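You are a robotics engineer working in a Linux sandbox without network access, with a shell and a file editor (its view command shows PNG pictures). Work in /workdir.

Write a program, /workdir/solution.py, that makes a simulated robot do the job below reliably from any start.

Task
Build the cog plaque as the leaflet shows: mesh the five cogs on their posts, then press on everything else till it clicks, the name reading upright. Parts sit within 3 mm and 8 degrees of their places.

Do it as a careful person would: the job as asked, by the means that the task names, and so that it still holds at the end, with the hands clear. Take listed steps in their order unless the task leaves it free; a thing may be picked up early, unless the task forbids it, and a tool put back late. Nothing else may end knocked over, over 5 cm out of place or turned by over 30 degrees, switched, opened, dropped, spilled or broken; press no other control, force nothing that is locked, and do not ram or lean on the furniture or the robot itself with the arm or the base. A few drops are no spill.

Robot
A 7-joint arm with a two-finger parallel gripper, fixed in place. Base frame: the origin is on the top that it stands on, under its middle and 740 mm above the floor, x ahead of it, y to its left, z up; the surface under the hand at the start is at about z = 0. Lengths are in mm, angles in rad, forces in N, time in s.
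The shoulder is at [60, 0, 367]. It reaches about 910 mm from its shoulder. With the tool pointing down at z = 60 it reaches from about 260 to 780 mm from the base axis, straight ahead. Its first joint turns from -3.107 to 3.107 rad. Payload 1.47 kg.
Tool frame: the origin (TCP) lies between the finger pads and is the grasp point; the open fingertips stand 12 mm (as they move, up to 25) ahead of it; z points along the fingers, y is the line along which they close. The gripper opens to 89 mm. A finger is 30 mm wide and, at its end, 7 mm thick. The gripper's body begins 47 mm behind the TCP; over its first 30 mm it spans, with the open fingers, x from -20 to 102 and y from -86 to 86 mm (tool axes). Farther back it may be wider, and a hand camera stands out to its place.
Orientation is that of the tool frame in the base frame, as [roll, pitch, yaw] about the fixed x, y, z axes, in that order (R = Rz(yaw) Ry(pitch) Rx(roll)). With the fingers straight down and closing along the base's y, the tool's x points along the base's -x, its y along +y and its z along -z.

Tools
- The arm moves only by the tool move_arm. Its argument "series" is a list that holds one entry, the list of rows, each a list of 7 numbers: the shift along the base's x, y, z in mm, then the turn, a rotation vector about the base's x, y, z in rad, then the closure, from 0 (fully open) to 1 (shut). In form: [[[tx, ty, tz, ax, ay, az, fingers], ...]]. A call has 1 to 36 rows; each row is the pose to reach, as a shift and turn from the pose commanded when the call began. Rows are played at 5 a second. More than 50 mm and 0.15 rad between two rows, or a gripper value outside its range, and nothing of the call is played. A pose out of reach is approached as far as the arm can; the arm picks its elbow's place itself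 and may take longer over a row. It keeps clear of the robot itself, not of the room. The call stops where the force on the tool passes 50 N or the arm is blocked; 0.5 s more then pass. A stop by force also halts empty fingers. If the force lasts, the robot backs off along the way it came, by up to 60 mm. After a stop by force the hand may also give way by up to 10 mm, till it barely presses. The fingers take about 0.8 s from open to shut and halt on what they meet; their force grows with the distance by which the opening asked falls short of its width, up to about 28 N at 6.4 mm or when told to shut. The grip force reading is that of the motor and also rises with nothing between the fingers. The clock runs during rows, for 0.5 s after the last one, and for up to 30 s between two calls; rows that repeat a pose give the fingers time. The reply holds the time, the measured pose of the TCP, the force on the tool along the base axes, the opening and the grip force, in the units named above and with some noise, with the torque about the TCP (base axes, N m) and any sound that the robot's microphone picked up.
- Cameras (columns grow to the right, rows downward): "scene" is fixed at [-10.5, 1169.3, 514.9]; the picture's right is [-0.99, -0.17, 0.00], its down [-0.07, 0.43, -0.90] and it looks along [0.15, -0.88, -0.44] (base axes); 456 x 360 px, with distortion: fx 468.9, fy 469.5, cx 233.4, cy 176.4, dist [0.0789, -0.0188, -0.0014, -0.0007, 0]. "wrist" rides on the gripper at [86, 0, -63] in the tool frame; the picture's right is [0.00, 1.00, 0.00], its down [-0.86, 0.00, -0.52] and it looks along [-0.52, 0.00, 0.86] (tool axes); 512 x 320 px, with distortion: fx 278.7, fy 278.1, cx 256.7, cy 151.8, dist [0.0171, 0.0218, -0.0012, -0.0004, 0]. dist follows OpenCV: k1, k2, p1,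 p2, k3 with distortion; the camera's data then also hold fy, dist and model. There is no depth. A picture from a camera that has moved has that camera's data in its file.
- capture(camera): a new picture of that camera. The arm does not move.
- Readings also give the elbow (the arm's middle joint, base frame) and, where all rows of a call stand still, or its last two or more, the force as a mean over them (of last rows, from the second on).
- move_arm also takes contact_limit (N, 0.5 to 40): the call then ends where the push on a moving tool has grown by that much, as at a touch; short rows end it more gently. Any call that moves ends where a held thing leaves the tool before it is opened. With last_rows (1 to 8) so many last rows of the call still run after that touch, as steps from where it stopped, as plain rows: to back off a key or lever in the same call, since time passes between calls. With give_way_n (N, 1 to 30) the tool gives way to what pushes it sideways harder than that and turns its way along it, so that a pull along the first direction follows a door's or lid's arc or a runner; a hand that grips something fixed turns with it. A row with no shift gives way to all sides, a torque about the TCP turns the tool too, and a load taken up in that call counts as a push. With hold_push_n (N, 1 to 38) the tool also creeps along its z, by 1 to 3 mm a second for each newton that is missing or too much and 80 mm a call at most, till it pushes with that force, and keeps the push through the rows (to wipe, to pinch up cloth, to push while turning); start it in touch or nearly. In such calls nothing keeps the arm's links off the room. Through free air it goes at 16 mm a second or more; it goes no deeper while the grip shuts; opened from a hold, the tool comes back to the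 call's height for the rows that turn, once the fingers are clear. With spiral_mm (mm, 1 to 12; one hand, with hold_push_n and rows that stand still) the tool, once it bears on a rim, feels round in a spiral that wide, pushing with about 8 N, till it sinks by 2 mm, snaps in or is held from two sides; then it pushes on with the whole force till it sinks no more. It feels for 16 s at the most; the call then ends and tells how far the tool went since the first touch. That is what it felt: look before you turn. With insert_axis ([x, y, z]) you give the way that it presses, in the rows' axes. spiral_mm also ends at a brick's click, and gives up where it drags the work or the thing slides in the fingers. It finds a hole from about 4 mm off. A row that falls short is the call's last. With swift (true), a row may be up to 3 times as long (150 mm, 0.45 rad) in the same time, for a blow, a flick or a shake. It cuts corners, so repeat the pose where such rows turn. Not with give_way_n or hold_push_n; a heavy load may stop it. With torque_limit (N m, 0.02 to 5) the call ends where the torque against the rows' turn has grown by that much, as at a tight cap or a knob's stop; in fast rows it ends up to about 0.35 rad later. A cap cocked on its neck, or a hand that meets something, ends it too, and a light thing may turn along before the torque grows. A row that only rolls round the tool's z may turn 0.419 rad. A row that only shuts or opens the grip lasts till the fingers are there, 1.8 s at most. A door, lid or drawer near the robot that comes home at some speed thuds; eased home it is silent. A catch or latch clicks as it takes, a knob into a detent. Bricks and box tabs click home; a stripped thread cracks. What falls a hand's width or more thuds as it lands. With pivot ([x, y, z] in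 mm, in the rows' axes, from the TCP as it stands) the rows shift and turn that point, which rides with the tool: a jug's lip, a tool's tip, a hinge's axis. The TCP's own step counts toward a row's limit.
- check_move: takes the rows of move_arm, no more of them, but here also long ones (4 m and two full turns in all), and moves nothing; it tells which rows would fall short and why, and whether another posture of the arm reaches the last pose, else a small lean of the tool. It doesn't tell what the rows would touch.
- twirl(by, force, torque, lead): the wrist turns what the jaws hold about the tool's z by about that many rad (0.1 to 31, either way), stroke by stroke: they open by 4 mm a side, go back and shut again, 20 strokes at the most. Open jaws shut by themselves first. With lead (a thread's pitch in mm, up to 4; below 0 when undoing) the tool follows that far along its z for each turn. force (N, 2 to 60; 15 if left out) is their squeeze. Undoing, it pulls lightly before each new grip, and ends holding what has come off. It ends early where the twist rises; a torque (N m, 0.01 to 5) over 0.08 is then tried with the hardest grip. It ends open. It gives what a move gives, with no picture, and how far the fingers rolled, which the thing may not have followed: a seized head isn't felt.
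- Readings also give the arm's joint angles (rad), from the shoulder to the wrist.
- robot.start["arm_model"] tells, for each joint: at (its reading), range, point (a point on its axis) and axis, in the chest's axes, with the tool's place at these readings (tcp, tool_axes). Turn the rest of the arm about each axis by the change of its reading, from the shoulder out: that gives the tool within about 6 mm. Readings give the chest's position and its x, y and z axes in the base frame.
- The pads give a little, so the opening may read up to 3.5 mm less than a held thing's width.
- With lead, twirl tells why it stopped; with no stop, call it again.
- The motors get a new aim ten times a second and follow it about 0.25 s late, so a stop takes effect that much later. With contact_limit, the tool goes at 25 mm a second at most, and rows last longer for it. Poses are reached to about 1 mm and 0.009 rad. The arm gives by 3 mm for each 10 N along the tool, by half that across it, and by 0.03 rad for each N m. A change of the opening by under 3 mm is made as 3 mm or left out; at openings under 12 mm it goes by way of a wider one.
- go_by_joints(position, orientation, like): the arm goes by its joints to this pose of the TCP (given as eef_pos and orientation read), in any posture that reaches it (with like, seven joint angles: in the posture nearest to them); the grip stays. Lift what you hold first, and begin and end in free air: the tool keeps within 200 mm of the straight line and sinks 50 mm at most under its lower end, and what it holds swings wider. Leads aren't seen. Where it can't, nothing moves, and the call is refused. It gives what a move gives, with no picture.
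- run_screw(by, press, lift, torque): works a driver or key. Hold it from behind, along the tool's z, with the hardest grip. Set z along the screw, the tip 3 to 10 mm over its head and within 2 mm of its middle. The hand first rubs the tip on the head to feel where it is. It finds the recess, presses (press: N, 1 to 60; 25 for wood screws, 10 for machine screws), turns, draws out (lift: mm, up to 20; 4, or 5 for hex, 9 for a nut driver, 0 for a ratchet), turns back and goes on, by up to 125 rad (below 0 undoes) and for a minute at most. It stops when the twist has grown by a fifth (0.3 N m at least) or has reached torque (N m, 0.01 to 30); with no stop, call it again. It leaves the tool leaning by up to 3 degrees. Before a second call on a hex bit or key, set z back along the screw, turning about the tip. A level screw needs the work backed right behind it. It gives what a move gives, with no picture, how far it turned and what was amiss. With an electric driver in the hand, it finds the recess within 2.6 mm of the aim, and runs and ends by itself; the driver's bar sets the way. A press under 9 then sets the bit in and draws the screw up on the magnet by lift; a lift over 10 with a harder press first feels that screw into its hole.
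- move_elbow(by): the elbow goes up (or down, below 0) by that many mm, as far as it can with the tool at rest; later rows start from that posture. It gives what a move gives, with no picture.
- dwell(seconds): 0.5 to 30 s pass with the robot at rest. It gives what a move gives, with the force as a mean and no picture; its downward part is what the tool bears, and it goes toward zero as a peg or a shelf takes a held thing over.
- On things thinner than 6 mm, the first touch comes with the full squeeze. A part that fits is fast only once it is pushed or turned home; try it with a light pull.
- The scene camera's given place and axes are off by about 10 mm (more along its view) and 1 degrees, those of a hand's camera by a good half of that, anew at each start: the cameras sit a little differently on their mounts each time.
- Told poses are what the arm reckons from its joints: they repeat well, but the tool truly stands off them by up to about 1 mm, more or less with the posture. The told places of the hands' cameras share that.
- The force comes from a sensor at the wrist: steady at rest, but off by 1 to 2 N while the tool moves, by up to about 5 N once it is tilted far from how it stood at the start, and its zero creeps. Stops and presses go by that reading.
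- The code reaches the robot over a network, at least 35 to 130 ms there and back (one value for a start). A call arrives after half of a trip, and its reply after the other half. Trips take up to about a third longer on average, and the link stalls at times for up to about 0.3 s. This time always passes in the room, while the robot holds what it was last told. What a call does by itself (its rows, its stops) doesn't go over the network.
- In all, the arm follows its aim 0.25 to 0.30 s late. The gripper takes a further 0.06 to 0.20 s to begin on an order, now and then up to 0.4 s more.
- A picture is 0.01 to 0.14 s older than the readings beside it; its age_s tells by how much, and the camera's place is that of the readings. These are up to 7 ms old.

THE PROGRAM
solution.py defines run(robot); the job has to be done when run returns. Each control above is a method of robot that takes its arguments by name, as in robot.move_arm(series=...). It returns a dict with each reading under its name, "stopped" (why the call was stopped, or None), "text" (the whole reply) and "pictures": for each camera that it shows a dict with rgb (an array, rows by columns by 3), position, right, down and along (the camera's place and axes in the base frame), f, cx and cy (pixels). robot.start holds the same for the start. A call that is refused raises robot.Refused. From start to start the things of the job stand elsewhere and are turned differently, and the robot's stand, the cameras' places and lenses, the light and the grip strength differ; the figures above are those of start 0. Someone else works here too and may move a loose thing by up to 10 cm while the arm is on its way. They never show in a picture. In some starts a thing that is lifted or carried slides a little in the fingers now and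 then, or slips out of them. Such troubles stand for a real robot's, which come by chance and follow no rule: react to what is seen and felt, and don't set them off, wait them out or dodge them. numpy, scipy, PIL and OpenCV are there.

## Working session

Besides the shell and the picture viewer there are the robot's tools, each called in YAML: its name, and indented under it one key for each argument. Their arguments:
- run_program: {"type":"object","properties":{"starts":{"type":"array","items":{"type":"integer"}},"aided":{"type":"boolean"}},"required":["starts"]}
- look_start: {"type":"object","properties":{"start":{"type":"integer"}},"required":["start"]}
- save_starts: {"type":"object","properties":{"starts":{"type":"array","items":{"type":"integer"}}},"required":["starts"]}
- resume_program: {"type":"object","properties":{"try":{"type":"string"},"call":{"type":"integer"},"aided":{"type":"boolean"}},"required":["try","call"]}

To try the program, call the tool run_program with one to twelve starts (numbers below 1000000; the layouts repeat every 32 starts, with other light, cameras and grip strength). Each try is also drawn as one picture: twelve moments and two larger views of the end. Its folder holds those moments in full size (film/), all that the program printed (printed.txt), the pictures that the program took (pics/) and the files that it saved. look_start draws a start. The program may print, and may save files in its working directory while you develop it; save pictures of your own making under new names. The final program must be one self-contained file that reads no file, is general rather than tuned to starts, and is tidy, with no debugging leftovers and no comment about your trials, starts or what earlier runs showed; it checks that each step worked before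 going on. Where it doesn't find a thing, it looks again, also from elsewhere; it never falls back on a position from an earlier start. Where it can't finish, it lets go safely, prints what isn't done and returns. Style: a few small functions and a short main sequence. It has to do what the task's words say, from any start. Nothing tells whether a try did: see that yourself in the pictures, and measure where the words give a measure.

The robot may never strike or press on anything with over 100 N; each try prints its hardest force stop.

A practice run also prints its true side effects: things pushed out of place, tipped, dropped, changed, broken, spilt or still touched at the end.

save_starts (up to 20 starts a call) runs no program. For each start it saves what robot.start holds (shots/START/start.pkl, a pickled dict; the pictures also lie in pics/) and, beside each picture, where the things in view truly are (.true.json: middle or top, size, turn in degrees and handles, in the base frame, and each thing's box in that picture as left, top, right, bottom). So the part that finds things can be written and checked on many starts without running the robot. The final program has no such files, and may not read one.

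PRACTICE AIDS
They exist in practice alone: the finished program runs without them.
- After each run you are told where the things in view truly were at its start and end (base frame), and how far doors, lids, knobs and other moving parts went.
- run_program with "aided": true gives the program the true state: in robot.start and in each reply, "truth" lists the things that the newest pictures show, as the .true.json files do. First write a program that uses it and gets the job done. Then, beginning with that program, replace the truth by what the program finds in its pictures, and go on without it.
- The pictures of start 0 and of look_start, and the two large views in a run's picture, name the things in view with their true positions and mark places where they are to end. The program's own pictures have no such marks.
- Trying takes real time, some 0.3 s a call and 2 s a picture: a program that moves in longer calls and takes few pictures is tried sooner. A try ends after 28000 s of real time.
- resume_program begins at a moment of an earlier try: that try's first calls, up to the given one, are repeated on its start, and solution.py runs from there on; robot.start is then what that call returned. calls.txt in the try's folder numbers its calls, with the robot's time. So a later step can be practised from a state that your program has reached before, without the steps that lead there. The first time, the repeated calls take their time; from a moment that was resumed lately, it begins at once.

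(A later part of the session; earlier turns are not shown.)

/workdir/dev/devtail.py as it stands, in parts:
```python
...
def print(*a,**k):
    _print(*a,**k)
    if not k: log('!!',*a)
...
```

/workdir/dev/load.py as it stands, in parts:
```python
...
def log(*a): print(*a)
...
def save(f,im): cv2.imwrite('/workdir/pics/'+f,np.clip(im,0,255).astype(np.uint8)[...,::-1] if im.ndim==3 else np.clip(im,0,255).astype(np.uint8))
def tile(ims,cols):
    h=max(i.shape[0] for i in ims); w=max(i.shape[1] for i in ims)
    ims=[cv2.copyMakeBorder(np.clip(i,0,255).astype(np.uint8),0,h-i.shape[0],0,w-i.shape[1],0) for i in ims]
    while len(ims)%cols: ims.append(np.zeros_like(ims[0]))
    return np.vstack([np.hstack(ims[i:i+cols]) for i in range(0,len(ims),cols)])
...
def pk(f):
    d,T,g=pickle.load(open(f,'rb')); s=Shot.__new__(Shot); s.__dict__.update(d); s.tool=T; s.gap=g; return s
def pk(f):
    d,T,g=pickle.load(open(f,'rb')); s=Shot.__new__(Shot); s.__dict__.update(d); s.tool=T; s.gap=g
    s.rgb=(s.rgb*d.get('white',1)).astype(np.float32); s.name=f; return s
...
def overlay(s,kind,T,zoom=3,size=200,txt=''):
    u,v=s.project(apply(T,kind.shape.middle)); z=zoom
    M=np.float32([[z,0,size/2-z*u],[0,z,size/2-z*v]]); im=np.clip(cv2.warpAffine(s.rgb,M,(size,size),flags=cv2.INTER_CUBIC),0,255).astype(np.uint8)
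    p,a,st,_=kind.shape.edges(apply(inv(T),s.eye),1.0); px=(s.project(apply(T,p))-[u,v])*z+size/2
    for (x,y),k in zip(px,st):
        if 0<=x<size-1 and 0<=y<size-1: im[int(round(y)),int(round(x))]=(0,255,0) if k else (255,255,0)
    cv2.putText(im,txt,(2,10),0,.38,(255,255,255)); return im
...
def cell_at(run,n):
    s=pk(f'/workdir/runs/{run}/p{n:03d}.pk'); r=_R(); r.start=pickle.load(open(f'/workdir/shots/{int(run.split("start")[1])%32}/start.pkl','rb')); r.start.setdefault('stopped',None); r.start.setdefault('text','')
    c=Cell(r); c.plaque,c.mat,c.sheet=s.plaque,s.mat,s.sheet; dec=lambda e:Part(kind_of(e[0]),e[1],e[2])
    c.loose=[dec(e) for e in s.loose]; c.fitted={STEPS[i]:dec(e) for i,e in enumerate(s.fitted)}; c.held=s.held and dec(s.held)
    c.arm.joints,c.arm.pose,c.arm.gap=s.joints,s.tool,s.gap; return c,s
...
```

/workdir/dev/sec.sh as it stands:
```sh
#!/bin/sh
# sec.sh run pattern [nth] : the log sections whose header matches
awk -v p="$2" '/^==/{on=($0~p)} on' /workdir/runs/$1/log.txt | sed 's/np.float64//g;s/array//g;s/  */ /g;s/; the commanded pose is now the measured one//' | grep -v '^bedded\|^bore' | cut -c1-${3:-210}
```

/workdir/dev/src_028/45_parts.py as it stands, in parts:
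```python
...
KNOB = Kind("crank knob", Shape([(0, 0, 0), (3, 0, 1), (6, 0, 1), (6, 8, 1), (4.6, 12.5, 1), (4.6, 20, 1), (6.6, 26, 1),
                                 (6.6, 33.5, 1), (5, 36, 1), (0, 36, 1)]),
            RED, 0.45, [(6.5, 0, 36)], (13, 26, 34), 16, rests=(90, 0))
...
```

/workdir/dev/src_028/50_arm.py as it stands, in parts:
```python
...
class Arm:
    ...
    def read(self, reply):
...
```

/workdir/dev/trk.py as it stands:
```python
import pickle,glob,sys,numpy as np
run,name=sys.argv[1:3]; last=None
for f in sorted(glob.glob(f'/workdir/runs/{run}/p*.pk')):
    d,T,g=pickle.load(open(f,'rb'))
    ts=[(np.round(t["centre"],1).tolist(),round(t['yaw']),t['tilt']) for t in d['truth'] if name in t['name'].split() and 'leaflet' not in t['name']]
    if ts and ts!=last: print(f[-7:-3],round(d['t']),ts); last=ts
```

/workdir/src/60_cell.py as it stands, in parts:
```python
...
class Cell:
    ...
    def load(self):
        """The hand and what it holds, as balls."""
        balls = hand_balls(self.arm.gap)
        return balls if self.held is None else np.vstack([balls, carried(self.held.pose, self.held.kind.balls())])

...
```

run_program:
  starts: [57,58,59,60,61,62,63,64,82,84,86,88]
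  aided: true

```text
start 57: the program ran to its end; ended at 1136 s after 731 calls; force stops 0; side effects: none; picture: runs/029_start57/film.png
truly, at the start (base frame, mm): brass cog middle [349.0, 475.0, 15.0], turned -90.0 degrees; steel cog middle [284.0, 570.0, 15.0], turned 179.0 degrees; copper cog middle [341.0, 641.0, 15.0], turned 0.0 degrees; teal cog middle [262.0, 496.0, 15.0], turned -108.0 degrees; iron cog middle [180.0, 650.0, 15.0], turned -36.0 degrees; pink rose cap middle [135.0, 526.0, 9.0], turned 177.0 degrees; pink rose cap middle [407.0, 189.0, 15.0], turned 9.0 degrees; pink rose cap middle [88.0, 490.0, 9.0], turned 158.0 degrees; pink rose cap middle [369.0, -91.0, 16.0], turned 70.0 degrees; pink rose cap middle [153.0, 474.0, 15.0], turned -97.0 degrees; pearl pin middle [340.0, -22.0, 13.0], turned -82.0 degrees; pearl pin middle [249.0, -70.0, 21.0], turned -90.0 degrees; pearl pin middle [407.0, 4.0, 13.0], turned 94.0 degrees; pearl pin middle [282.0, -40.0, 13.0], turned 29.0 degrees; clock dial middle [315.0, 60.0, 11.0], turned -144.0 degrees; name plate middle [219.0, 75.0, 11.0], turned -90.0 degrees
truly, at the end (base frame, mm): brass cog middle [285.0, 342.0, 33.0], turned -89.0 degrees; steel cog middle [310.0, 299.0, 33.0], turned 94.0 degrees; copper cog middle [283.0, 269.0, 33.0], turned 52.0 degrees; teal cog middle [309.0, 233.0, 33.0], turned -126.0 degrees; iron cog middle [288.0, 198.0, 33.0], turned -118.0 degrees; pink rose cap middle [285.0, 342.0, 51.0], turned 115.0 degrees; pink rose cap middle [310.0, 299.0, 51.0], turned 132.0 degrees; pink rose cap middle [287.0, 198.0, 51.0], turned 92.0 degrees; pink rose cap middle [309.0, 233.0, 51.0], turned -157.0 degrees; pink rose cap middle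 [282.0, 268.0, 51.0], turned 144.0 degrees; pearl pin middle [209.0, 158.0, 23.0], turned -59.0 degrees; pearl pin middle [207.0, 391.0, 24.0], turned 65.0 degrees; pearl pin middle [349.0, 160.0, 24.0], turned -153.0 degrees; pearl pin middle [347.0, 392.0, 23.0], turned 158.0 degrees; crank knob middle [286.0, 318.0, 48.0], turned 91.0 degrees; clock dial middle [226.0, 211.0, 25.0], turned -89.0 degrees
All parts are fitted.

start 58: the program ran to its end; ended at 1230 s after 776 calls; force stops 0; side effects: none; picture: runs/029_start58/film.png
truly, at the start (base frame, mm): brass cog middle [349.0, 475.0, 15.0], turned -90.0 degrees; steel cog middle [391.0, 671.0, 12.0], turned 145.0 degrees; copper cog middle [414.0, 563.0, 14.0], turned -52.0 degrees; teal cog middle [257.0, 465.0, 15.0], turned -21.0 degrees; iron cog middle [303.0, 668.0, 12.0], turned 128.0 degrees; pink rose cap middle [109.0, 251.0, 9.0], turned 33.0 degrees; pink rose cap middle [393.0, 232.0, 15.0], turned 156.0 degrees; pink rose cap middle [194.0, 553.0, 15.0], turned -104.0 degrees; pink rose cap middle [366.0, -12.0, 15.0], turned -83.0 degrees; pink rose cap middle [186.0, 462.0, 15.0], turned 141.0 degrees; pearl pin middle [405.0, -51.0, 13.0], turned -100.0 degrees; pearl pin middle [327.0, -47.0, 13.0], turned 27.0 degrees; pearl pin middle [442.0, -16.0, 8.0], turned 133.0 degrees; crank knob middle [321.0, -119.0, 6.0], turned 1.0 degrees; clock dial middle [316.0, 84.0, 11.0], turned -39.0 degrees; name plate middle [238.0, 16.0, 11.0], turned 153.0 degrees
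truly, at the end (base frame, mm): brass cog middle [286.0, 342.0, 33.0], turned -89.0 degrees; steel cog middle [311.0, 299.0, 33.0], turned 172.0 degrees; copper cog middle [282.0, 269.0, 33.0], turned 172.0 degrees; teal cog middle [309.0, 233.0, 33.0], turned -142.0 degrees; iron cog middle [287.0, 198.0, 33.0], turned 34.0 degrees; pink rose cap middle [283.0, 269.0, 51.0], turned 7.0 degrees; pink rose cap middle [310.0, 299.0, 51.0], turned 116.0 degrees; pink rose cap middle [287.0, 197.0, 51.0], turned 127.0 degrees; pink rose cap middle [286.0, 342.0, 51.0], turned -35.0 degrees; pink rose cap middle [309.0, 233.0, 51.0], turned 50.0 degrees; pearl pin middle [208.0, 391.0, 23.0], turned -70.0 degrees; pearl pin middle [348.0, 159.0, 23.0], turned -68.0 degrees; pearl pin middle [209.0, 159.0, 24.0], turned -136.0 degrees; pearl pin middle [348.0, 391.0, 23.0], turned -92.0 degrees; crank knob middle [287.0, 318.0, 48.0], turned 160.0 degrees; clock dial middle [226.0, 211.0, 25.0], turned -90.0 degrees
Trying again: the iron cog does not sit well in the fingers.
Trying again: the iron cog has slipped out.
All parts are fitted.

start 59: the program ran to its end; ended at 1139 s after 748 calls; force stops 0; side effects: none; picture: runs/029_start59/film.png
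truly, at the start (base frame, mm): brass cog middle [349.0, 475.0, 15.0], turned -90.0 degrees; steel cog middle [274.0, 560.0, 15.0], turned -67.0 degrees; copper cog middle [369.0, 643.0, 15.0], turned -65.0 degrees; teal cog middle [272.0, 478.0, 15.0], turned 133.0 degrees; iron cog middle [253.0, 657.0, 14.0], turned -151.0 degrees; pink rose cap middle [173.0, 492.0, 15.0], turned -105.0 degrees; pink rose cap middle [398.0, 368.0, 15.0], turned 49.0 degrees; pink rose cap middle [223.0, 533.0, 15.0], turned 110.0 degrees; pink rose cap middle [121.0, 406.0, 9.0], turned 111.0 degrees; pearl pin middle [265.0, -25.0, 13.0], turned -136.0 degrees; pearl pin middle [388.0, -46.0, 13.0], turned -137.0 degrees; pearl pin middle [422.0, -44.0, 7.0], turned -166.0 degrees; crank knob middle [218.0, -44.0, 12.0], turned 154.0 degrees; clock dial middle [323.0, 69.0, 11.0], turned -64.0 degrees; name plate middle [217.0, 95.0, 11.0], turned 164.0 degrees; cog plaque leaflet middle [538.0, 305.0, 133.0], turned -91.0 degrees
truly, at the end (base frame, mm): brass cog middle [287.0, 341.0, 33.0], turned -93.0 degrees; steel cog middle [311.0, 299.0, 33.0], turned -115.0 degrees; copper cog middle [283.0, 268.0, 33.0], turned -161.0 degrees; teal cog middle [310.0, 232.0, 33.0], turned 113.0 degrees; iron cog middle [287.0, 197.0, 33.0], turned -171.0 degrees; pink rose cap middle [287.0, 342.0, 51.0], turned -39.0 degrees; pink rose cap middle [309.0, 233.0, 51.0], turned 34.0 degrees; pink rose cap middle [283.0, 269.0, 51.0], turned 87.0 degrees; pink rose cap middle [311.0, 300.0, 51.0], turned 31.0 degrees; pink rose cap middle [287.0, 198.0, 51.0], turned -10.0 degrees; pearl pin middle [348.0, 159.0, 23.0], turned -151.0 degrees; pearl pin middle [350.0, 391.0, 24.0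], turned 144.0 degrees; pearl pin middle [209.0, 391.0, 23.0], turned -155.0 degrees; pearl pin middle [208.0, 159.0, 23.0], turned -174.0 degrees; crank knob middle [285.0, 318.0, 48.0], turned 144.0 degrees; clock dial middle [227.0, 211.0, 25.0], turned -90.0 degrees
All parts are fitted.

start 60: the program ran to its end; ended at 1334 s after 850 calls; force stops 0; side effects: none; picture: runs/029_start60/film.png
truly, at the start (base frame, mm): brass cog middle [349.0, 575.0, 15.0], turned -90.0 degrees; steel cog middle [267.0, 734.0, 15.0], turned -54.0 degrees; copper cog middle [318.0, 661.0, 15.0], turned 175.0 degrees; teal cog middle [256.0, 549.0, 15.0], turned 119.0 degrees; iron cog middle [187.0, 722.0, 15.0], turned -114.0 degrees; pink rose cap middle [125.0, 528.0, 9.0], turned 179.0 degrees; pink rose cap middle [404.0, 277.0, 15.0], turned -174.0 degrees; pink rose cap middle [68.0, 495.0, 9.0], turned -165.0 degrees; pink rose cap middle [316.0, 92.0, 15.0], turned 176.0 degrees; pink rose cap middle [11.0, 554.0, 9.0], turned 84.0 degrees; pearl pin middle [407.0, 5.0, 13.0], turned 81.0 degrees; pearl pin middle [254.0, 83.0, 13.0], turned -115.0 degrees; crank knob middle [310.0, -26.0, 6.0], turned -75.0 degrees; clock dial middle [347.0, 190.0, 11.0], turned 157.0 degrees; name plate middle [219.0, 175.0, 11.0], turned -90.0 degrees; cog plaque leaflet middle [533.0, 318.0, 133.0], turned -90.0 degrees
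truly, at the end (base frame, mm): brass cog middle [287.0, 442.0, 33.0], turned -90.0 degrees; steel cog middle [311.0, 399.0, 33.0], turned -164.0 degrees; copper cog middle [283.0, 369.0, 33.0], turned -115.0 degrees; teal cog middle [309.0, 333.0, 33.0], turned 106.0 degrees; iron cog middle [287.0, 298.0, 33.0], turned 174.0 degrees; pink rose cap middle [287.0, 298.0, 51.0], turned 85.0 degrees; pink rose cap middle [287.0, 442.0, 51.0], turned 126.0 degrees; pink rose cap middle [309.0, 332.0, 51.0], turned 158.0 degrees; pink rose cap middle [284.0, 369.0, 51.0], turned -112.0 degrees; pink rose cap middle [311.0, 400.0, 51.0], turned -27.0 degrees; pearl pin middle [348.0, 259.0, 23.0], turned -134.0 degrees; pearl pin middle [208.0, 260.0, 23.0], turned -152.0 degrees; pearl pin middle [349.0, 491.0, 23.0], turned 119.0 degrees; pearl pin middle [209.0, 492.0, 23.0], turned -140.0 degrees; crank knob middle [287.0, 419.0, 48.0], turned -166.0 degrees; clock dial middle [226.0, 312.0, 25.0], turned -91.0 degrees
All parts are fitted.

start 61: the program ran to its end; ended at 1841 s after 847 calls; force stops 0; side effects: none; picture: runs/029_start61/film.png
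truly, at the start (base frame, mm): brass cog middle [349.0, 425.0, 15.0], turned -90.0 degrees; steel cog middle [146.0, 593.0, 14.0], turned 86.0 degrees; copper cog middle [403.0, 550.0, 15.0], turned 12.0 degrees; teal cog middle [268.0, 405.0, 15.0], turned 84.0 degrees; iron cog middle [320.0, 523.0, 15.0], turned 29.0 degrees; pink rose cap middle [231.0, 486.0, 15.0], turned 29.0 degrees; pink rose cap middle [394.0, 135.0, 15.0], turned 1.0 degrees; pink rose cap middle [135.0, 364.0, 9.0], turned 122.0 degrees; pink rose cap middle [332.0, -144.0, 15.0], turned 120.0 degrees; pink rose cap middle [141.0, 501.0, 13.0], turned 147.0 degrees; pearl pin middle [399.0, -143.0, 13.0], turned -45.0 degrees; pearl pin middle [259.0, -10.0, 13.0], turned 69.0 degrees; pearl pin middle [341.0, -75.0, 13.0], turned -13.0 degrees; pearl pin middle [274.0, -87.0, 13.0], turned -128.0 degrees; crank knob middle [415.0, -39.0, 10.0], turned 17.0 degrees; clock dial middle [344.0, 24.0, 11.0], turned -25.0 degrees
truly, at the end (base frame, mm): brass cog middle [287.0, 292.0, 33.0], turned -87.0 degrees; steel cog middle [311.0, 249.0, 33.0], turned -50.0 degrees; copper cog middle [284.0, 219.0, 33.0], turned -54.0 degrees; teal cog middle [310.0, 183.0, 33.0], turned 54.0 degrees; iron cog middle [288.0, 148.0, 33.0], turned -50.0 degrees; pink rose cap middle [312.0, 250.0, 51.0], turned -33.0 degrees; pink rose cap middle [287.0, 291.0, 51.0], turned 167.0 degrees; pink rose cap middle [284.0, 218.0, 51.0], turned -179.0 degrees; pink rose cap middle [310.0, 182.0, 51.0], turned -136.0 degrees; pink rose cap middle [287.0, 148.0, 51.0], turned 36.0 degrees; pearl pin middle [349.0, 109.0, 23.0], turned -89.0 degrees; pearl pin middle [209.0, 341.0, 23.0], turned 138.0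 degrees; pearl pin middle [273.0, 181.0, 31.0], turned -148.0 degrees; pearl pin middle [349.0, 341.0, 23.0], turned -177.0 degrees; crank knob middle [288.0, 268.0, 48.0], turned -168.0 degrees; clock dial middle [227.0, 161.0, 25.0], turned -90.0 degrees
Trying again: the move was stopped: the held thing left the tool; the commanded pose is now the measured one.
Trying again: the pearl pin cannot be gripped.
Trying again: the pearl pin cannot be gripped.
Trying again: the pearl pin cannot be gripped.
Trying again: the pearl pin cannot be gripped.
Trying again: the pearl pin cannot be gripped.
Trying again: the pearl pin cannot be gripped.
Trying again: the pearl pin cannot be gripped.
Trying again: the pearl pin cannot be gripped.
Trying again: the pearl pin cannot be gripped.
The pearl pin could not be fitted.
Trying again: the pearl pin cannot be gripped.
Trying again: the pearl pin cannot be gripped.
Trying again: the pearl pin cannot be gripped.
Trying again: the pearl pin cannot be gripped.
Trying again: the pearl pin cannot be gripped.
Trying again: the pearl pin cannot be gripped.
Trying again: the pearl pin cannot be gripped.
Trying again: the pearl pin cannot be gripped.
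Trying again: the pearl pin cannot be gripped.
Trying again: the pearl pin cannot be gripped.
The pearl pin could not be fitted.
Not fitted: pearl pin.

start 62: the program ran to its end; ended at 1232 s after 744 calls; force stops 0; side effects: none; picture: runs/029_start62/film.png
truly, at the start (base frame, mm): brass cog middle [689.0, 195.0, 15.0], turned -135.0 degrees; steel cog middle [699.0, 454.0, 12.0], turned 134.0 degrees; copper cog middle [793.0, 234.0, 15.0], turned 14.0 degrees; teal cog middle [599.0, 244.0, 15.0], turned -132.0 degrees; iron cog middle [802.0, 350.0, 13.0], turned -103.0 degrees; pink rose cap middle [387.0, 239.0, 9.0], turned -109.0 degrees; pink rose cap middle [445.0, -92.0, 15.0], turned -135.0 degrees; pink rose cap middle [634.0, 324.0, 15.0], turned -56.0 degrees; pink rose cap middle [296.0, -110.0, 15.0], turned -100.0 degrees; pink rose cap middle [442.0, 215.0, 15.0], turned 132.0 degrees; pearl pin middle [190.0, -77.0, 21.0], turned -135.0 degrees; pearl pin middle [295.0, -267.0, 7.0], turned 152.0 degrees; pearl pin middle [346.0, -148.0, 13.0], turned -75.0 degrees; crank knob middle [335.0, -88.0, 12.0], turned 24.0 degrees; clock dial middle [385.0, -99.0, 11.0], turned 146.0 degrees; name plate middle [296.0, -5.0, 11.0], turned 67.0 degrees
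truly, at the end (base frame, mm): brass cog middle [551.0, 145.0, 33.0], turned -138.0 degrees; steel cog middle [538.0, 97.0, 33.0], turned 159.0 degrees; copper cog middle [497.0, 96.0, 33.0], turned 157.0 degrees; teal cog middle [490.0, 51.0, 33.0], turned 96.0 degrees; iron cog middle [450.0, 42.0, 33.0], turned -163.0 degrees; pink rose cap middle [551.0, 145.0, 51.0], turned -23.0 degrees; pink rose cap middle [491.0, 51.0, 51.0], turned -143.0 degrees; pink rose cap middle [539.0, 98.0, 51.0], turned -75.0 degrees; pink rose cap middle [450.0, 42.0, 51.0], turned -89.0 degrees; pink rose cap middle [497.0, 95.0, 51.0], turned 155.0 degrees; pearl pin middle [367.0, 71.0, 23.0], turned 8.0 degrees; pearl pin middle [630.0, 135.0, 23.0], turned -12.0 degrees; pearl pin middle [531.0, 235.0, 23.0], turned 117.0 degrees; pearl pin middle [466.0, -28.0, 23.0], turned -130.0 degrees; crank knob middle [534.0, 129.0, 48.0], turned 123.0 degrees; clock dial middle [416.0, 95.0, 25.0], turned -135.0 degrees
Trying again: the fingers did not get round the pearl pin.
All parts are fitted.

start 63: the program ran to its end; ended at 1265 s after 762 calls; force stops 0; side effects: none; picture: runs/029_start63/film.png
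truly, at the start (base frame, mm): brass cog middle [349.0, 525.0, 15.0], turned -90.0 degrees; steel cog middle [300.0, 720.0, 12.0], turned 170.0 degrees; copper cog middle [399.0, 613.0, 15.0], turned 149.0 degrees; teal cog middle [257.0, 515.0, 15.0], turned -21.0 degrees; iron cog middle [135.0, 684.0, 12.0], turned -98.0 degrees; pink rose cap middle [162.0, 377.0, 15.0], turned -122.0 degrees; pink rose cap middle [379.0, 150.0, 15.0], turned -90.0 degrees; pink rose cap middle [105.0, 324.0, 9.0], turned -174.0 degrees; pink rose cap middle [351.0, -41.0, 16.0], turned 76.0 degrees; pink rose cap middle [116.0, 480.0, 9.0], turned -154.0 degrees; pearl pin middle [352.0, 11.0, 13.0], turned -80.0 degrees; pearl pin middle [320.0, 43.0, 13.0], turned 157.0 degrees; pearl pin middle [320.0, 10.0, 13.0], turned -9.0 degrees; pearl pin middle [307.0, 82.0, 13.0], turned -20.0 degrees; crank knob middle [391.0, 29.0, 12.0], turned -144.0 degrees; clock dial middle [304.0, 140.0, 11.0], turned -90.0 degrees
truly, at the end (base frame, mm): brass cog middle [287.0, 392.0, 33.0], turned -89.0 degrees; steel cog middle [311.0, 349.0, 33.0], turned -160.0 degrees; copper cog middle [284.0, 319.0, 33.0], turned 77.0 degrees; teal cog middle [309.0, 283.0, 33.0], turned -108.0 degrees; iron cog middle [288.0, 248.0, 33.0], turned 130.0 degrees; pink rose cap middle [312.0, 349.0, 51.0], turned -139.0 degrees; pink rose cap middle [284.0, 319.0, 51.0], turned -80.0 degrees; pink rose cap middle [287.0, 391.0, 51.0], turned 167.0 degrees; pink rose cap middle [310.0, 282.0, 51.0], turned -150.0 degrees; pink rose cap middle [287.0, 247.0, 51.0], turned 149.0 degrees; pearl pin middle [349.0, 441.0, 23.0], turned 176.0 degrees; pearl pin middle [349.0, 209.0, 23.0], turned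 -79.0 degrees; pearl pin middle [209.0, 441.0, 23.0], turned 163.0 degrees; pearl pin middle [209.0, 209.0, 23.0], turned -52.0 degrees; crank knob middle [287.0, 368.0, 48.0], turned 110.0 degrees; clock dial middle [227.0, 261.0, 25.0], turned -89.0 degrees
Trying again: the fingers did not get round the pearl pin.
Trying again: the pearl pin is no longer where it was seen.
Trying again: the pearl pin has slipped out.
All parts are fitted.

start 64: the program ran to its end; ended at 2328 s after 1165 calls; force stops 0; side effects: none; picture: runs/029_start64/film.png
truly, at the start (base frame, mm): brass cog middle [349.0, 475.0, 15.0], turned -90.0 degrees; steel cog middle [274.0, 560.0, 15.0], turned -67.0 degrees; copper cog middle [334.0, 631.0, 15.0], turned 71.0 degrees; teal cog middle [257.0, 465.0, 15.0], turned -21.0 degrees; iron cog middle [232.0, 640.0, 15.0], turned 32.0 degrees; pink rose cap middle [165.0, 297.0, 15.0], turned -69.0 degrees; pink rose cap middle [404.0, 184.0, 15.0], turned 96.0 degrees; pink rose cap middle [120.0, 519.0, 9.0], turned -38.0 degrees; pink rose cap middle [430.0, 35.0, 10.0], turned -68.0 degrees; pink rose cap middle [85.0, 394.0, 9.0], turned 113.0 degrees; pearl pin middle [236.0, -136.0, 7.0], turned 9.0 degrees; pearl pin middle [288.0, 27.0, 13.0], turned -113.0 degrees; pearl pin middle [446.0, -165.0, 8.0], turned 96.0 degrees; pearl pin middle [404.0, -123.0, 7.0], turned -142.0 degrees; crank knob middle [342.0, 28.0, 12.0], turned -56.0 degrees; clock dial middle [315.0, 114.0, 11.0], turned 0.0 degrees
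truly, at the end (base frame, mm): brass cog middle [287.0, 342.0, 33.0], turned -106.0 degrees; steel cog middle [311.0, 299.0, 33.0], turned -88.0 degrees; copper cog middle [283.0, 268.0, 33.0], turned 100.0 degrees; teal cog middle [309.0, 232.0, 33.0], turned -22.0 degrees; iron cog middle [287.0, 197.0, 33.0], turned -56.0 degrees; pink rose cap middle [287.0, 341.0, 51.0], turned -151.0 degrees; pink rose cap middle [311.0, 299.0, 51.0], turned 30.0 degrees; pink rose cap middle [283.0, 269.0, 51.0], turned -2.0 degrees; pink rose cap middle [287.0, 198.0, 51.0], turned 62.0 degrees; pink rose cap middle [309.0, 232.0, 51.0], turned 96.0 degrees; pearl pin middle [209.0, 391.0, 23.0], turned -11.0 degrees; pearl pin middle [208.0, 159.0, 23.0], turned -101.0 degrees; pearl pin middle [349.0, 390.0, 23.0], turned 146.0 degrees; pearl pin middle [348.0, 158.0, 24.0], turned -126.0 degrees; crank knob middle [287.0, 324.0, 48.0], turned 127.0 degrees; clock dial middle [226.0, 211.0, 25.0], turned -91.0 degrees
Trying again: the crank knob does not click.
Trying again: the crank knob cannot be gripped.
Trying again: the crank knob cannot be gripped.
Trying again: the crank knob cannot be gripped.
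Trying again: the crank knob cannot be gripped.
Trying again: the crank knob cannot be gripped.
Trying again: the crank knob cannot be gripped.
Trying again: the crank knob cannot be gripped.
Trying again: the crank knob cannot be gripped.
Trying again: the crank knob cannot be gripped.
The crank knob could not be fitted.
Trying again: the crank knob cannot be gripped.
Trying again: the crank knob cannot be gripped.
Trying again: the crank knob cannot be gripped.
Trying again: the crank knob cannot be gripped.
Trying again: the crank knob cannot be gripped.
Trying again: the crank knob cannot be gripped.
Trying again: the crank knob cannot be gripped.
Trying again: the crank knob cannot be gripped.
Trying again: the crank knob cannot be gripped.
Trying again: the crank knob cannot be gripped.
The crank knob could not be fitted.
Not fitted: crank knob.

start 82: the program ran to its end; ended at 1169 s after 764 calls; force stops 0; side effects: none; picture: runs/029_start82/film.png
truly, at the start (base frame, mm): brass cog middle [349.0, 475.0, 15.0], turned -90.0 degrees; steel cog middle [256.0, 639.0, 15.0], turned -68.0 degrees; copper cog middle [361.0, 635.0, 15.0], turned 161.0 degrees; teal cog middle [269.0, 454.0, 15.0], turned 105.0 degrees; iron cog middle [134.0, 597.0, 12.0], turned 127.0 degrees; pink rose cap middle [204.0, 535.0, 15.0], turned -58.0 degrees; pink rose cap middle [362.0, 88.0, 15.0], turned -144.0 degrees; pink rose cap middle [136.0, 364.0, 9.0], turned 63.0 degrees; pink rose cap middle [315.0, 19.0, 15.0], turned -89.0 degrees; pink rose cap middle [37.0, 461.0, 9.0], turned -132.0 degrees; pearl pin middle [271.0, 29.0, 13.0], turned 41.0 degrees; pearl pin middle [292.0, -39.0, 13.0], turned 163.0 degrees; crank knob middle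 [422.0, -54.0, 9.0], turned -86.0 degrees; clock dial middle [304.0, 90.0, 11.0], turned -90.0 degrees; name plate middle [219.0, 75.0, 11.0], turned -90.0 degrees; slate plaque middle [279.0, 275.0, 27.0], turned -90.0 degrees
truly, at the end (base frame, mm): brass cog middle [287.0, 342.0, 33.0], turned -91.0 degrees; steel cog middle [312.0, 300.0, 33.0], turned 165.0 degrees; copper cog middle [283.0, 269.0, 33.0], turned 92.0 degrees; teal cog middle [310.0, 233.0, 33.0], turned 55.0 degrees; iron cog middle [288.0, 198.0, 33.0], turned -1.0 degrees; pink rose cap middle [310.0, 233.0, 51.0], turned -76.0 degrees; pink rose cap middle [288.0, 342.0, 51.0], turned -107.0 degrees; pink rose cap middle [287.0, 199.0, 51.0], turned 6.0 degrees; pink rose cap middle [312.0, 300.0, 51.0], turned -56.0 degrees; pink rose cap middle [284.0, 268.0, 51.0], turned -176.0 degrees; pearl pin middle [208.0, 159.0, 23.0], turned -75.0 degrees; pearl pin middle [349.0, 159.0, 24.0], turned -130.0 degrees; pearl pin middle [349.0, 391.0, 23.0], turned 162.0 degrees; pearl pin middle [209.0, 392.0, 24.0], turned 173.0 degrees; crank knob middle [287.0, 319.0, 48.0], turned 127.0 degrees; clock dial middle [227.0, 211.0, 25.0], turned -90.0 degrees
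All parts are fitted.

start 84: the program ran to its end; ended at 1608 s after 1081 calls; force stops 0; side effects: none; picture: runs/029_start84/film.png
truly, at the start (base frame, mm): brass cog middle [349.0, 475.0, 15.0], turned -90.0 degrees; steel cog middle [413.0, 585.0, 13.0], turned 114.0 degrees; copper cog middle [283.0, 652.0, 15.0], turned 128.0 degrees; teal cog middle [275.0, 446.0, 15.0], turned -18.0 degrees; iron cog middle [189.0, 661.0, 13.0], turned -87.0 degrees; pink rose cap middle [203.0, 556.0, 15.0], turned -61.0 degrees; pink rose cap middle [403.0, 158.0, 15.0], turned 114.0 degrees; pink rose cap middle [134.0, 412.0, 9.0], turned -87.0 degrees; pink rose cap middle [380.0, 45.0, 15.0], turned -90.0 degrees; pink rose cap middle [158.0, 584.0, 15.0], turned 147.0 degrees; pearl pin middle [298.0, -32.0, 13.0], turned 156.0 degrees; pearl pin middle [318.0, 33.0, 13.0], turned -160.0 degrees; pearl pin middle [408.0, -70.0, 13.0], turned -115.0 degrees; crank knob middle [431.0, 9.0, 6.0], turned 59.0 degrees; clock dial middle [373.0, 92.0, 11.0], turned -46.0 degrees; name plate middle [210.0, 49.0, 11.0], turned -92.0 degrees
truly, at the end (base frame, mm): brass cog middle [287.0, 342.0, 33.0], turned -90.0 degrees; steel cog middle [311.0, 300.0, 33.0], turned 23.0 degrees; copper cog middle [284.0, 269.0, 33.0], turned 51.0 degrees; teal cog middle [310.0, 233.0, 33.0], turned -36.0 degrees; iron cog middle [288.0, 198.0, 33.0], turned -169.0 degrees; pink rose cap middle [284.0, 269.0, 51.0], turned -173.0 degrees; pink rose cap middle [287.0, 343.0, 51.0], turned 7.0 degrees; pink rose cap middle [288.0, 198.0, 51.0], turned 168.0 degrees; pink rose cap middle [310.0, 233.0, 51.0], turned -158.0 degrees; pink rose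 cap middle [311.0, 300.0, 51.0], turned 67.0 degrees; pearl pin middle [209.0, 160.0, 23.0], turned -58.0 degrees; pearl pin middle [209.0, 392.0, 23.0], turned -155.0 degrees; pearl pin middle [349.0, 159.0, 24.0], turned -60.0 degrees; pearl pin middle [349.0, 391.0, 23.0], turned -179.0 degrees; crank knob middle [197.0, 493.0, 12.0], turned -96.0 degrees; clock dial middle [227.0, 212.0, 25.0], turned -90.0 degrees
Trying again: there is no free way.
Trying again: there is no free way.
Trying again: there is no place to look from.
Trying again: there is no place to look from.
Trying again: there is no place to look from.
Trying again: there is no place to look from.
Trying again: there is no place to look from.
Trying again: there is no place to look from.
Trying again: there is no place to look from.
Trying again: there is no place to look from.
The crank knob could not be fitted.
The crank knob could not be fitted.
Not fitted: crank knob.

start 86: the program ran to its end; ended at 1121 s after 734 calls; force stops 0; side effects: none; picture: runs/029_start86/film.png
truly, at the start (base frame, mm): brass cog middle [349.0, 475.0, 15.0], turned -90.0 degrees; steel cog middle [316.0, 665.0, 12.0], turned 168.0 degrees; copper cog middle [397.0, 621.0, 15.0], turned -158.0 degrees; teal cog middle [246.0, 445.0, 15.0], turned 117.0 degrees; iron cog middle [163.0, 630.0, 15.0], turned 8.0 degrees; pink rose cap middle [121.0, 369.0, 9.0], turned -138.0 degrees; pink rose cap middle [395.0, 179.0, 15.0], turned 78.0 degrees; pink rose cap middle [77.0, 484.0, 9.0], turned 135.0 degrees; pink rose cap middle [370.0, -93.0, 15.0], turned 112.0 degrees; pink rose cap middle [154.0, 265.0, 15.0], turned -91.0 degrees; pearl pin middle [239.0, -138.0, 7.0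], turned -23.0 degrees; pearl pin middle [269.0, -193.0, 8.0], turned 63.0 degrees; pearl pin middle [432.0, -89.0, 7.0], turned -80.0 degrees; pearl pin middle [324.0, 30.0, 13.0], turned -161.0 degrees; crank knob middle [314.0, -25.0, 12.0], turned 128.0 degrees; clock dial middle [304.0, 90.0, 11.0], turned -90.0 degrees
truly, at the end (base frame, mm): brass cog middle [286.0, 342.0, 33.0], turned -89.0 degrees; steel cog middle [311.0, 299.0, 33.0], turned -165.0 degrees; copper cog middle [282.0, 269.0, 33.0], turned -93.0 degrees; teal cog middle [309.0, 233.0, 33.0], turned 111.0 degrees; iron cog middle [286.0, 198.0, 33.0], turned -95.0 degrees; pink rose cap middle [287.0, 342.0, 51.0], turned -72.0 degrees; pink rose cap middle [282.0, 269.0, 51.0], turned 47.0 degrees; pink rose cap middle [310.0, 299.0, 51.0], turned 130.0 degrees; pink rose cap middle [287.0, 198.0, 51.0], turned -120.0 degrees; pink rose cap middle [309.0, 233.0, 51.0], turned -91.0 degrees; pearl pin middle [349.0, 391.0, 23.0], turned -149.0 degrees; pearl pin middle [347.0, 159.0, 24.0], turned -22.0 degrees; pearl pin middle [209.0, 392.0, 23.0], turned 162.0 degrees; pearl pin middle [207.0, 160.0, 23.0], turned -76.0 degrees; crank knob middle [287.0, 319.0, 48.0], turned 108.0 degrees; clock dial middle [226.0, 212.0, 25.0], turned -90.0 degrees
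Trying again: the pearl pin cannot be brought to its place as it is held.
All parts are fitted.

start 88: the program ran to its end; ended at 3106 s after 1455 calls; force stops 0; side effects: none; picture: runs/029_start88/film.png
truly, at the start (base frame, mm): brass cog middle [689.0, 195.0, 15.0], turned -135.0 degrees; steel cog middle [834.0, 302.0, 15.0], turned 72.0 degrees; copper cog middle [767.0, 258.0, 15.0], turned -89.0 degrees; teal cog middle [632.0, 254.0, 15.0], turned 158.0 degrees; iron cog middle [704.0, 324.0, 15.0], turned 155.0 degrees; pink rose cap middle [633.0, 362.0, 15.0], turned 93.0 degrees; pink rose cap middle [345.0, -11.0, 15.0], turned 140.0 degrees; pink rose cap middle [388.0, 230.0, 9.0], turned -34.0 degrees; pink rose cap middle [326.0, -245.0, 15.0], turned -36.0 degrees; pink rose cap middle [373.0, 177.0, 9.0], turned -65.0 degrees; pearl pin middle [536.0, -167.0, 8.0], turned 5.0 degrees; pearl pin middle [320.0, -52.0, 13.0], turned -123.0 degrees; pearl pin middle [353.0, -151.0, 13.0], turned -50.0 degrees; crank knob middle [296.0, -109.0, 12.0], turned 143.0 degrees; clock dial middle [392.0, -57.0, 11.0], turned -15.0 degrees; name plate middle [264.0, -62.0, 11.0], turned 123.0 degrees
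truly, at the end (base frame, mm): brass cog middle [550.0, 144.0, 33.0], turned -135.0 degrees; steel cog middle [537.0, 97.0, 33.0], turned 91.0 degrees; copper cog middle [496.0, 95.0, 33.0], turned 26.0 degrees; teal cog middle [489.0, 51.0, 33.0], turned 128.0 degrees; iron cog middle [449.0, 42.0, 33.0], turned 49.0 degrees; pink rose cap middle [403.0, -112.0, 15.0], turned 87.0 degrees; pink rose cap middle [488.0, 52.0, 51.0], turned 66.0 degrees; pink rose cap middle [537.0, 98.0, 51.0], turned 15.0 degrees; pink rose cap middle [549.0, 144.0, 51.0], turned 81.0 degrees; pink rose cap middle [496.0, 96.0, 51.0], turned -43.0 degrees; pearl pin middle [583.0, -26.0, 12.0], turned 100.0 degrees; pearl pin middle [629.0, 135.0, 23.0], turned 69.0 degrees; pearl pin middle [530.0, 234.0, 23.0], turned 165.0 degrees; crank knob middle [534.0, 128.0, 48.0], turned 149.0 degrees; clock dial middle [415.0, 95.0, 25.0], turned -135.0 degrees; name plate middle [468.0, 153.0, 25.0], turned -135.0 degrees
pearl pin cannot be gripped.
Trying again: the pearl pin is no longer where it was seen.
Trying again: the pearl pin cannot be gripped.
The pearl pin could not be fitted.
Trying again: the pearl pin is no longer where it was seen.
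Trying again: the pearl pin cannot be gripped.
Trying again: the pearl pin is no longer where it was seen.
Trying again: the pearl pin cannot be gripped.
Trying again: the pearl pin is no longer where it was seen.
Trying again: the pearl pin cannot be gripped.
Trying again: the pearl pin is no longer where it was seen.
Trying again: the pearl pin cannot be gripped.
Trying again: the pearl pin is no longer where it was seen.
Trying again: the pearl pin cannot be gripped.
The pearl pin could not be fitted.
Trying again: the fingers did not get round the rose cap.
Trying again: the fingers did not get round the rose cap.
Trying again: the rose cap has slipped out.
Trying again: the rose cap has slipped out.
Trying again: the fingers did not get round the rose cap.
Trying again: the rose cap does not find its place.
Trying again: the rose cap does not find its place.
Trying again: the rose cap is no longer where it was seen.
Trying again: the fingers did not get round the rose cap.
Trying again: the fingers did not get round the rose cap.
The rose cap could not be fitted.
Trying again: the pearl pin is no longer where it was seen.
Trying again: the pearl pin cannot be gripped.
Trying again: the pearl pin is no longer where it was seen.
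Trying again: the pearl pin cannot be gripped.
Trying again: the pearl pin is no longer where it was seen.
Trying again: the pearl pin cannot be gripped.
Trying again: the pearl pin is no longer where it was seen.
Trying again: the pearl pin cannot be gripped.
Trying again: the pearl pin is no longer where it was seen.
Trying again: the pearl pin cannot be gripped.
The pearl pin could not be fitted.
Trying again: the pearl pin is no longer where it was seen.
Trying again: the pearl pin cannot be gripped.
Trying again: the pearl pin is no longer where it was seen.
Trying again: the pearl pin cannot be gripped.
Trying again: the pearl pin is no longer where it was seen.
Trying again: the pearl pin cannot be gripped.
Trying again: the pearl pin is no longer where it was seen.
Trying again: the pearl pin cannot be gripped.
Trying again: the pearl pin is no longer where it was seen.
Trying again: the pearl pin cannot be gripped.
The pearl pin could not be fitted.
Not fitted: rose cap, pearl pin, pearl pin.
```

```bash
cd /workdir; dev/sec.sh 029_start64 'knob' 230 | sed -n 1,36p; python3 dev/trk.py 029_start64 knob | sed 's/\.0//g' | head -12;  python3 dev/trk.py 029_start64 brass | sed 's/\.0//g' | tail -5
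```

```text
== crank knob (-67.5, 8.5) 499.7
crank 72 [-66.5 8.5 4.6 0.1 -0.1 0.1] err [-0.3 -0.8 0.1] tilt 0/0 yaw -90/-90
examine 74 [(0.91), (0.84)] tilt 89
at [340.3 26.5 12.5] tilt 90 yaw -143.7 key [ 84. -228.6] [-34.8 -0. 23.8] 13 25 direct err [-0.7 -0.5 0.5] tilt 90/88
last look 78 0.81 [ 0.2 0.3 -0. ] err [-0.9 -0.5 0.5] tilt 90/88
short 0.1 shut t 539.6 [351.4 10.7 32.6] F [-0.8 0.1 0.3] gap 12.1 25.1 
in hand 79 [41] [-0.1 0.6 0. ] [ 0.4 0.3 -0.1] err [-0.4 -0.6 -0.1] tilt 0/178
marks [0.8 0.6 0.7 0.6 0.6 0.5 0.5 0.5]
engage beside 4.9 above -1.5 [-4.5 2. -8.5 0.2 -0.3 0.1] t 566.5 [283.6 342.6 67. ] F [ 0.9 -0.1 7.7] gap 11.6 24.5 ['the tool went since the first touch: [1.0, 4.4, -7.8]', 'stopped in row 3: it sank and bears again, or is held f
in hand 80 [40] [-0.9 0.3 -0.3] [ 0.1 -1.5 0.1] err [ 0.1 -1.5 -0.6] tilt 2/175
marks [0.9 0.4 0.7 0.6 0.6 0.4 0.5 0.5]
engage beside 3.6 above -2.1 [-3.5 0.8 -9.1 -0.1 -0.4 -0.4] t 578.5 [282.9 341.8 66. ] F [ 1. -0.3 6.9] gap 11.6 25.3 ['the tool went since the first touch: [-0.3, 3.8, -7.9]', 'stopped in row 3: it sank and bears again, or is hel
push 12 t 579.8 [283.3 342.1 65.6] F [ 0.1 -0.9 9.5] gap 11.6 24.6 
push 18 t 581.0 [283.7 342.4 65.4] F [-0.5 -1.5 17.2] gap 11.6 25.2 
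in seat 81 [54] [-3.4 -2.2 -3.5 -4.3 -0.3 -0.1] err [-1.7 -2.5 -2. ] tilt 4/180
touch -2.2 t 596.2 [287.3 317.8 89.6] F [-0.6 -0.3 1.3] gap 0.0 20.4 ["stopped in row 5: the force on the tool changed by as much as was asked; the commanded pose now lies on the row's line, as far along as the tool got"]
push 8 t 597.5 [287.4 318.8 89.1] F [-0.7 -1.2 6.8] gap 0.0 19.0 
push 14 t 598.8 [288.8 319.1 88.9] F [-1.2 -2.2 13.3] gap 0.0 18.7 
push 20 t 600.1 [289. 318.6 88.6] F [-1.7 -2.8 18.3] gap 0.0 18.9 
push 26 t 601.3 [289.5 318.2 88.4] F [-1.8 -3.4 24.3] gap 0.0 18.6 
push 33 t 602.6 [289.9 316.5 88.1] F [-1.6 -4. 30.7] gap 0.0 20.2 
!! Trying again: the crank knob does not click.
== crank knob (-67.5, 8.5) 604.8
crank 82 [-66.7 8.9 4.9 0. -0. -15.5] err [ 0. -0.6 0.5] tilt 0/0 yaw -105/-106
examine 84 [(0.6), (0.41)] tilt 3
!! Trying again: the crank knob cannot be gripped.
== crank knob (-67.5, 8.5) 628.9
crank 88 [-67. 8.4 5.2 0. -0. -15.6] err [-0.4 -0.4 0.8] tilt 0/0 yaw -106/-106
examine 90 [(0.52), (0.51)] tilt 2
!! Trying again: the crank knob cannot be gripped.
== crank knob (-67.5, 8.5) 681.6
crank 94 [-66.8 8.7 4.9 -0. -0. -15.6] err [-0.2 -0.5 0.4] tilt 0/0 yaw -106/-106
examine 96 [(0.66), (0.44)] tilt 3
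!! Trying again: the crank knob cannot be gripped.
== crank knob (-67.5, 8.5) 735.1
crank 100 [-67. 8.3 4.9 0. -0. -15.6] err [-0.6 -0.4 0.5] tilt 0/0 yaw -106/-106
p001 9 [([342, 28, 12], -56, 89)]
p050 328 [([341, 27, 12], -140, 88)]
p079 550 [([287, 319, 70], 125, 178)]
p080 570 [([287, 320, 70], 130, 175)]
p081 593 [([287, 324, 48], 130, 180)]
p082 608 [([287, 327, 48], 126, 180)]
p140 1137 [([288, 325, 48], 127, 177)]
p144 1176 [([287, 325, 48], 127, 177)]
p152 1260 [([287, 325, 48], 127, 178)]
p168 1436 [([287, 324, 48], 127, 178)]
p180 1559 [([287, 324, 48], 127, 179)]
p181 1591 [([287, 324, 48], 126, 179)]
p080 570 [([287, 342, 33], -98, 0)]
p081 593 [([287, 342, 33], -107, 0)]
p082 608 [([287, 342, 33], -106, 0)]
p168 1436 [([286, 342, 33], -106, 0)]
p172 1480 [([287, 342, 33], -106, 0)]
```

```bash
cd /workdir; dev/sec.sh 029_start84 'knob' 200 | sed -n 1,22p; dev/sec.sh 029_start84 'knob' 200 | tail -22
```

```text
== crank knob (-67.5, 8.5) 295.6
crank 43 [-66.7 8.2 4.7 0.1 -0.1 -0.2] err [-0.1 -0.1 0.2] tilt 0/0 yaw -90/-90
examine 45 [(0.75), (0.73)] tilt 91
at [430.1 8.8 6.5] tilt 90 yaw 58.5 key [7.5 0. 0. ] [13.7 11. 19.2] 31 43 loose err [-0.9 -0.2 0.5] tilt 90/89
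last look 49 0.6 [ 0.8 1.1 -0.1] err [-0.5 0.3 0.5] tilt 90/89
short -0.1 shut t 343.2 [430.8 9.4 25.6] F [0.1 0.1 0.1] gap 12.8 27.7 
!! Trying again: there is no free way.
== crank knob (-67.5, 8.5) 350.6
crank 50 [-66.6 8.3 4.9 0.1 0. -0.2] err [ 0. -0.3 0.4] tilt 0/0 yaw -90/-90
examine 52 [(0.68), (0.64)] tilt 87
at [428. 8.5 6.5] tilt 90 yaw -79.4 key [-105. -87.7] [29. 0. 15.9] 13 25 stage err [0. 0.5 0.5] tilt 90/89
last look 56 0.61 [ 0.1 -0.9 -0.1] err [0. 0.1 0.4] tilt 90/89
short -0.6 shut t 396.3 [422.8 7.2 28.5] F [-0.3 -0. 0. ] gap 12.8 27.8 
!! Trying again: there is no free way.
== crank knob (-67.5, 8.5) 404.6
!! Trying again: there is no place to look from.
== crank knob (-67.5, 8.5) 404.6
!! Trying again: there is no place to look from.
== crank knob (-67.5, 8.5) 404.6
!! Trying again: there is no place to look from.
== crank knob (-67.5, 8.5) 404.6
!! Trying again: there is no place to look from.
crank 185 [-66.5 8.1 5. -0. -0. -0.2] err [0.4 0. 0.4] tilt 0/0 yaw -90/-90
examine 187 [(1.06), (0.72)] tilt 88
at [197.9 494.6 12.5] tilt 90 yaw 89.4 key [ -90. -236.6] [30. -0. 18.6] 13 25 stage err [-0.1 -0.4 0.5] tilt 90/88
last look 191 0.75 [-0. 0.1 -0.1] err [-0.1 -0.4 0.4] tilt 90/88
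short -0.2 shut t 1576.5 [209.6 494.1 30.9] F [-0.3 -0.1 0.5] gap 12.8 27.7 
in hand 192 [71] [-0.2 0.6 0.4] [ 0.3 -1.6 0.3] err [ 1. -0.2 -0.5] tilt 88/88
set down 0.1 t 1583.2 [210.2 494.2 31. ] F [-0.5 -0.7 0.9] gap 12.8 27.7 ["stopped in row 10: the force on the tool changed by as much as was asked; the commanded pose now lies on the row's line, as f
!! The crank knob could not be fitted.
shows 193 rose cap 1.35
shows 193 rose cap 1.42
shows 193 rose cap 1.41
shows 193 rose cap 1.29
shows 193 rose cap 1.13
shows 193 pearl pin 1.12
shows 193 pearl pin 1.86
shows 193 pearl pin 1.95
shows 193 pearl pin 0.93
shows 193 dial 1.24
shows 193 name plate 1.47
hands 194 [ 64.4 -52.3 -0.3 -0. -0.1 -0.6] err [-0.1 -0.9 -0.3] tilt 0/0 yaw -91/-90
!! Not fitted: crank knob.
final 196 1607.6 clicks 11
```

```bash
cd /workdir; grep "^bore" runs/029_start64/log.txt | head -5; cat > dev/h6.py <<'E'
exec(open('/workdir/dev/load.py').read())
ims=[]
c,s=cell_at('029_start64',78); part=[p for p in c.loose if p.kind is KNOB][0]
for n in (74,75,76,77,78):
    s=pk(f'/workdir/runs/029_start64/p{n:03d}.pk'); ims.append(overlay(s,KNOB,part.pose,4,300,str(n)))
c,s=cell_at('029_start64',79); ims.append(overlay(s,KNOB,s.tool@c.held.pose,2.5,300,'79'))
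save('h1.png',tile(ims,6))
E
python3 dev/h6.py; python3 - <<'E'
import glob,re
for f in sorted(glob.glob('/workdir/runs/02[89]*/log.txt')):
    L=open(f).read().split('\n'); v=[0,0]; out=[]; n=0
    for l in L:
        if l.startswith('bore'):
            _,k,sq,d=l.split(); v[int(k)]+=float(sq)**2*(float(d)-.15); n+=1
        elif n: out.append(f'{v[0]:.2f}/{v[1]:.2f}'); v=[0,0]; n=0
    print(f[14:25],' '.join(out[:6]))
E
```

```text
bore 0 0.53 0.04
bore 1 0.55 0.07
bore 1 1.0 0.73
bore 1 0.8 1.62
bore 1 0.77 1.75
028_start38 0.00/-0.02 0.09/-0.02
028_start39 0.00/-0.07 -0.01/-0.24 -0.04/-0.09
028_start42 0.01/-0.06
028_start46 -0.03/0.29
028_start47 0.03/-0.09 -0.03/-0.13
028_start48 -0.01/-0.25 -0.02/-0.11
028_start50 0.20/-0.01 0.08/-0.08
028_start52 -0.09/0.16 0.25/0.03 0.16/0.04 0.24/0.07 0.13/0.04
028_start53 0.10/-0.06 0.00/-0.70
028_start54 0.37/-0.02 -0.03/-0.04
028_start55 -0.04/-0.04 0.11/-0.07
028_start56 0.09/-0.06
029_start57 -0.06/-0.02 0.04/-0.04
029_start58 0.45/-0.02 0.04/-0.08
029_start59 0.00/-0.04 0.05/-0.03
029_start60 -0.00/-0.03 0.17/-0.06
029_start61 0.03/-0.01
029_start62 0.19/-0.08 0.02/-0.06
029_start63 -0.05/-0.05 0.03/-0.10
029_start64 -0.03/-0.02 0.00/2.79 0.00/2.02 0.00/2.69 0.00/2.01 0.00/1.91
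029_start82 0.09/-0.02 0.06/-0.04
029_start84 -0.05/0.20 0.16/0.06 0.03/0.04 0.03/-0.09 0.04/-0.02 0.07/-0.03
029_start86 0.23/-0.01 0.03/-0.04
029_start88 0.01/-0.04
```

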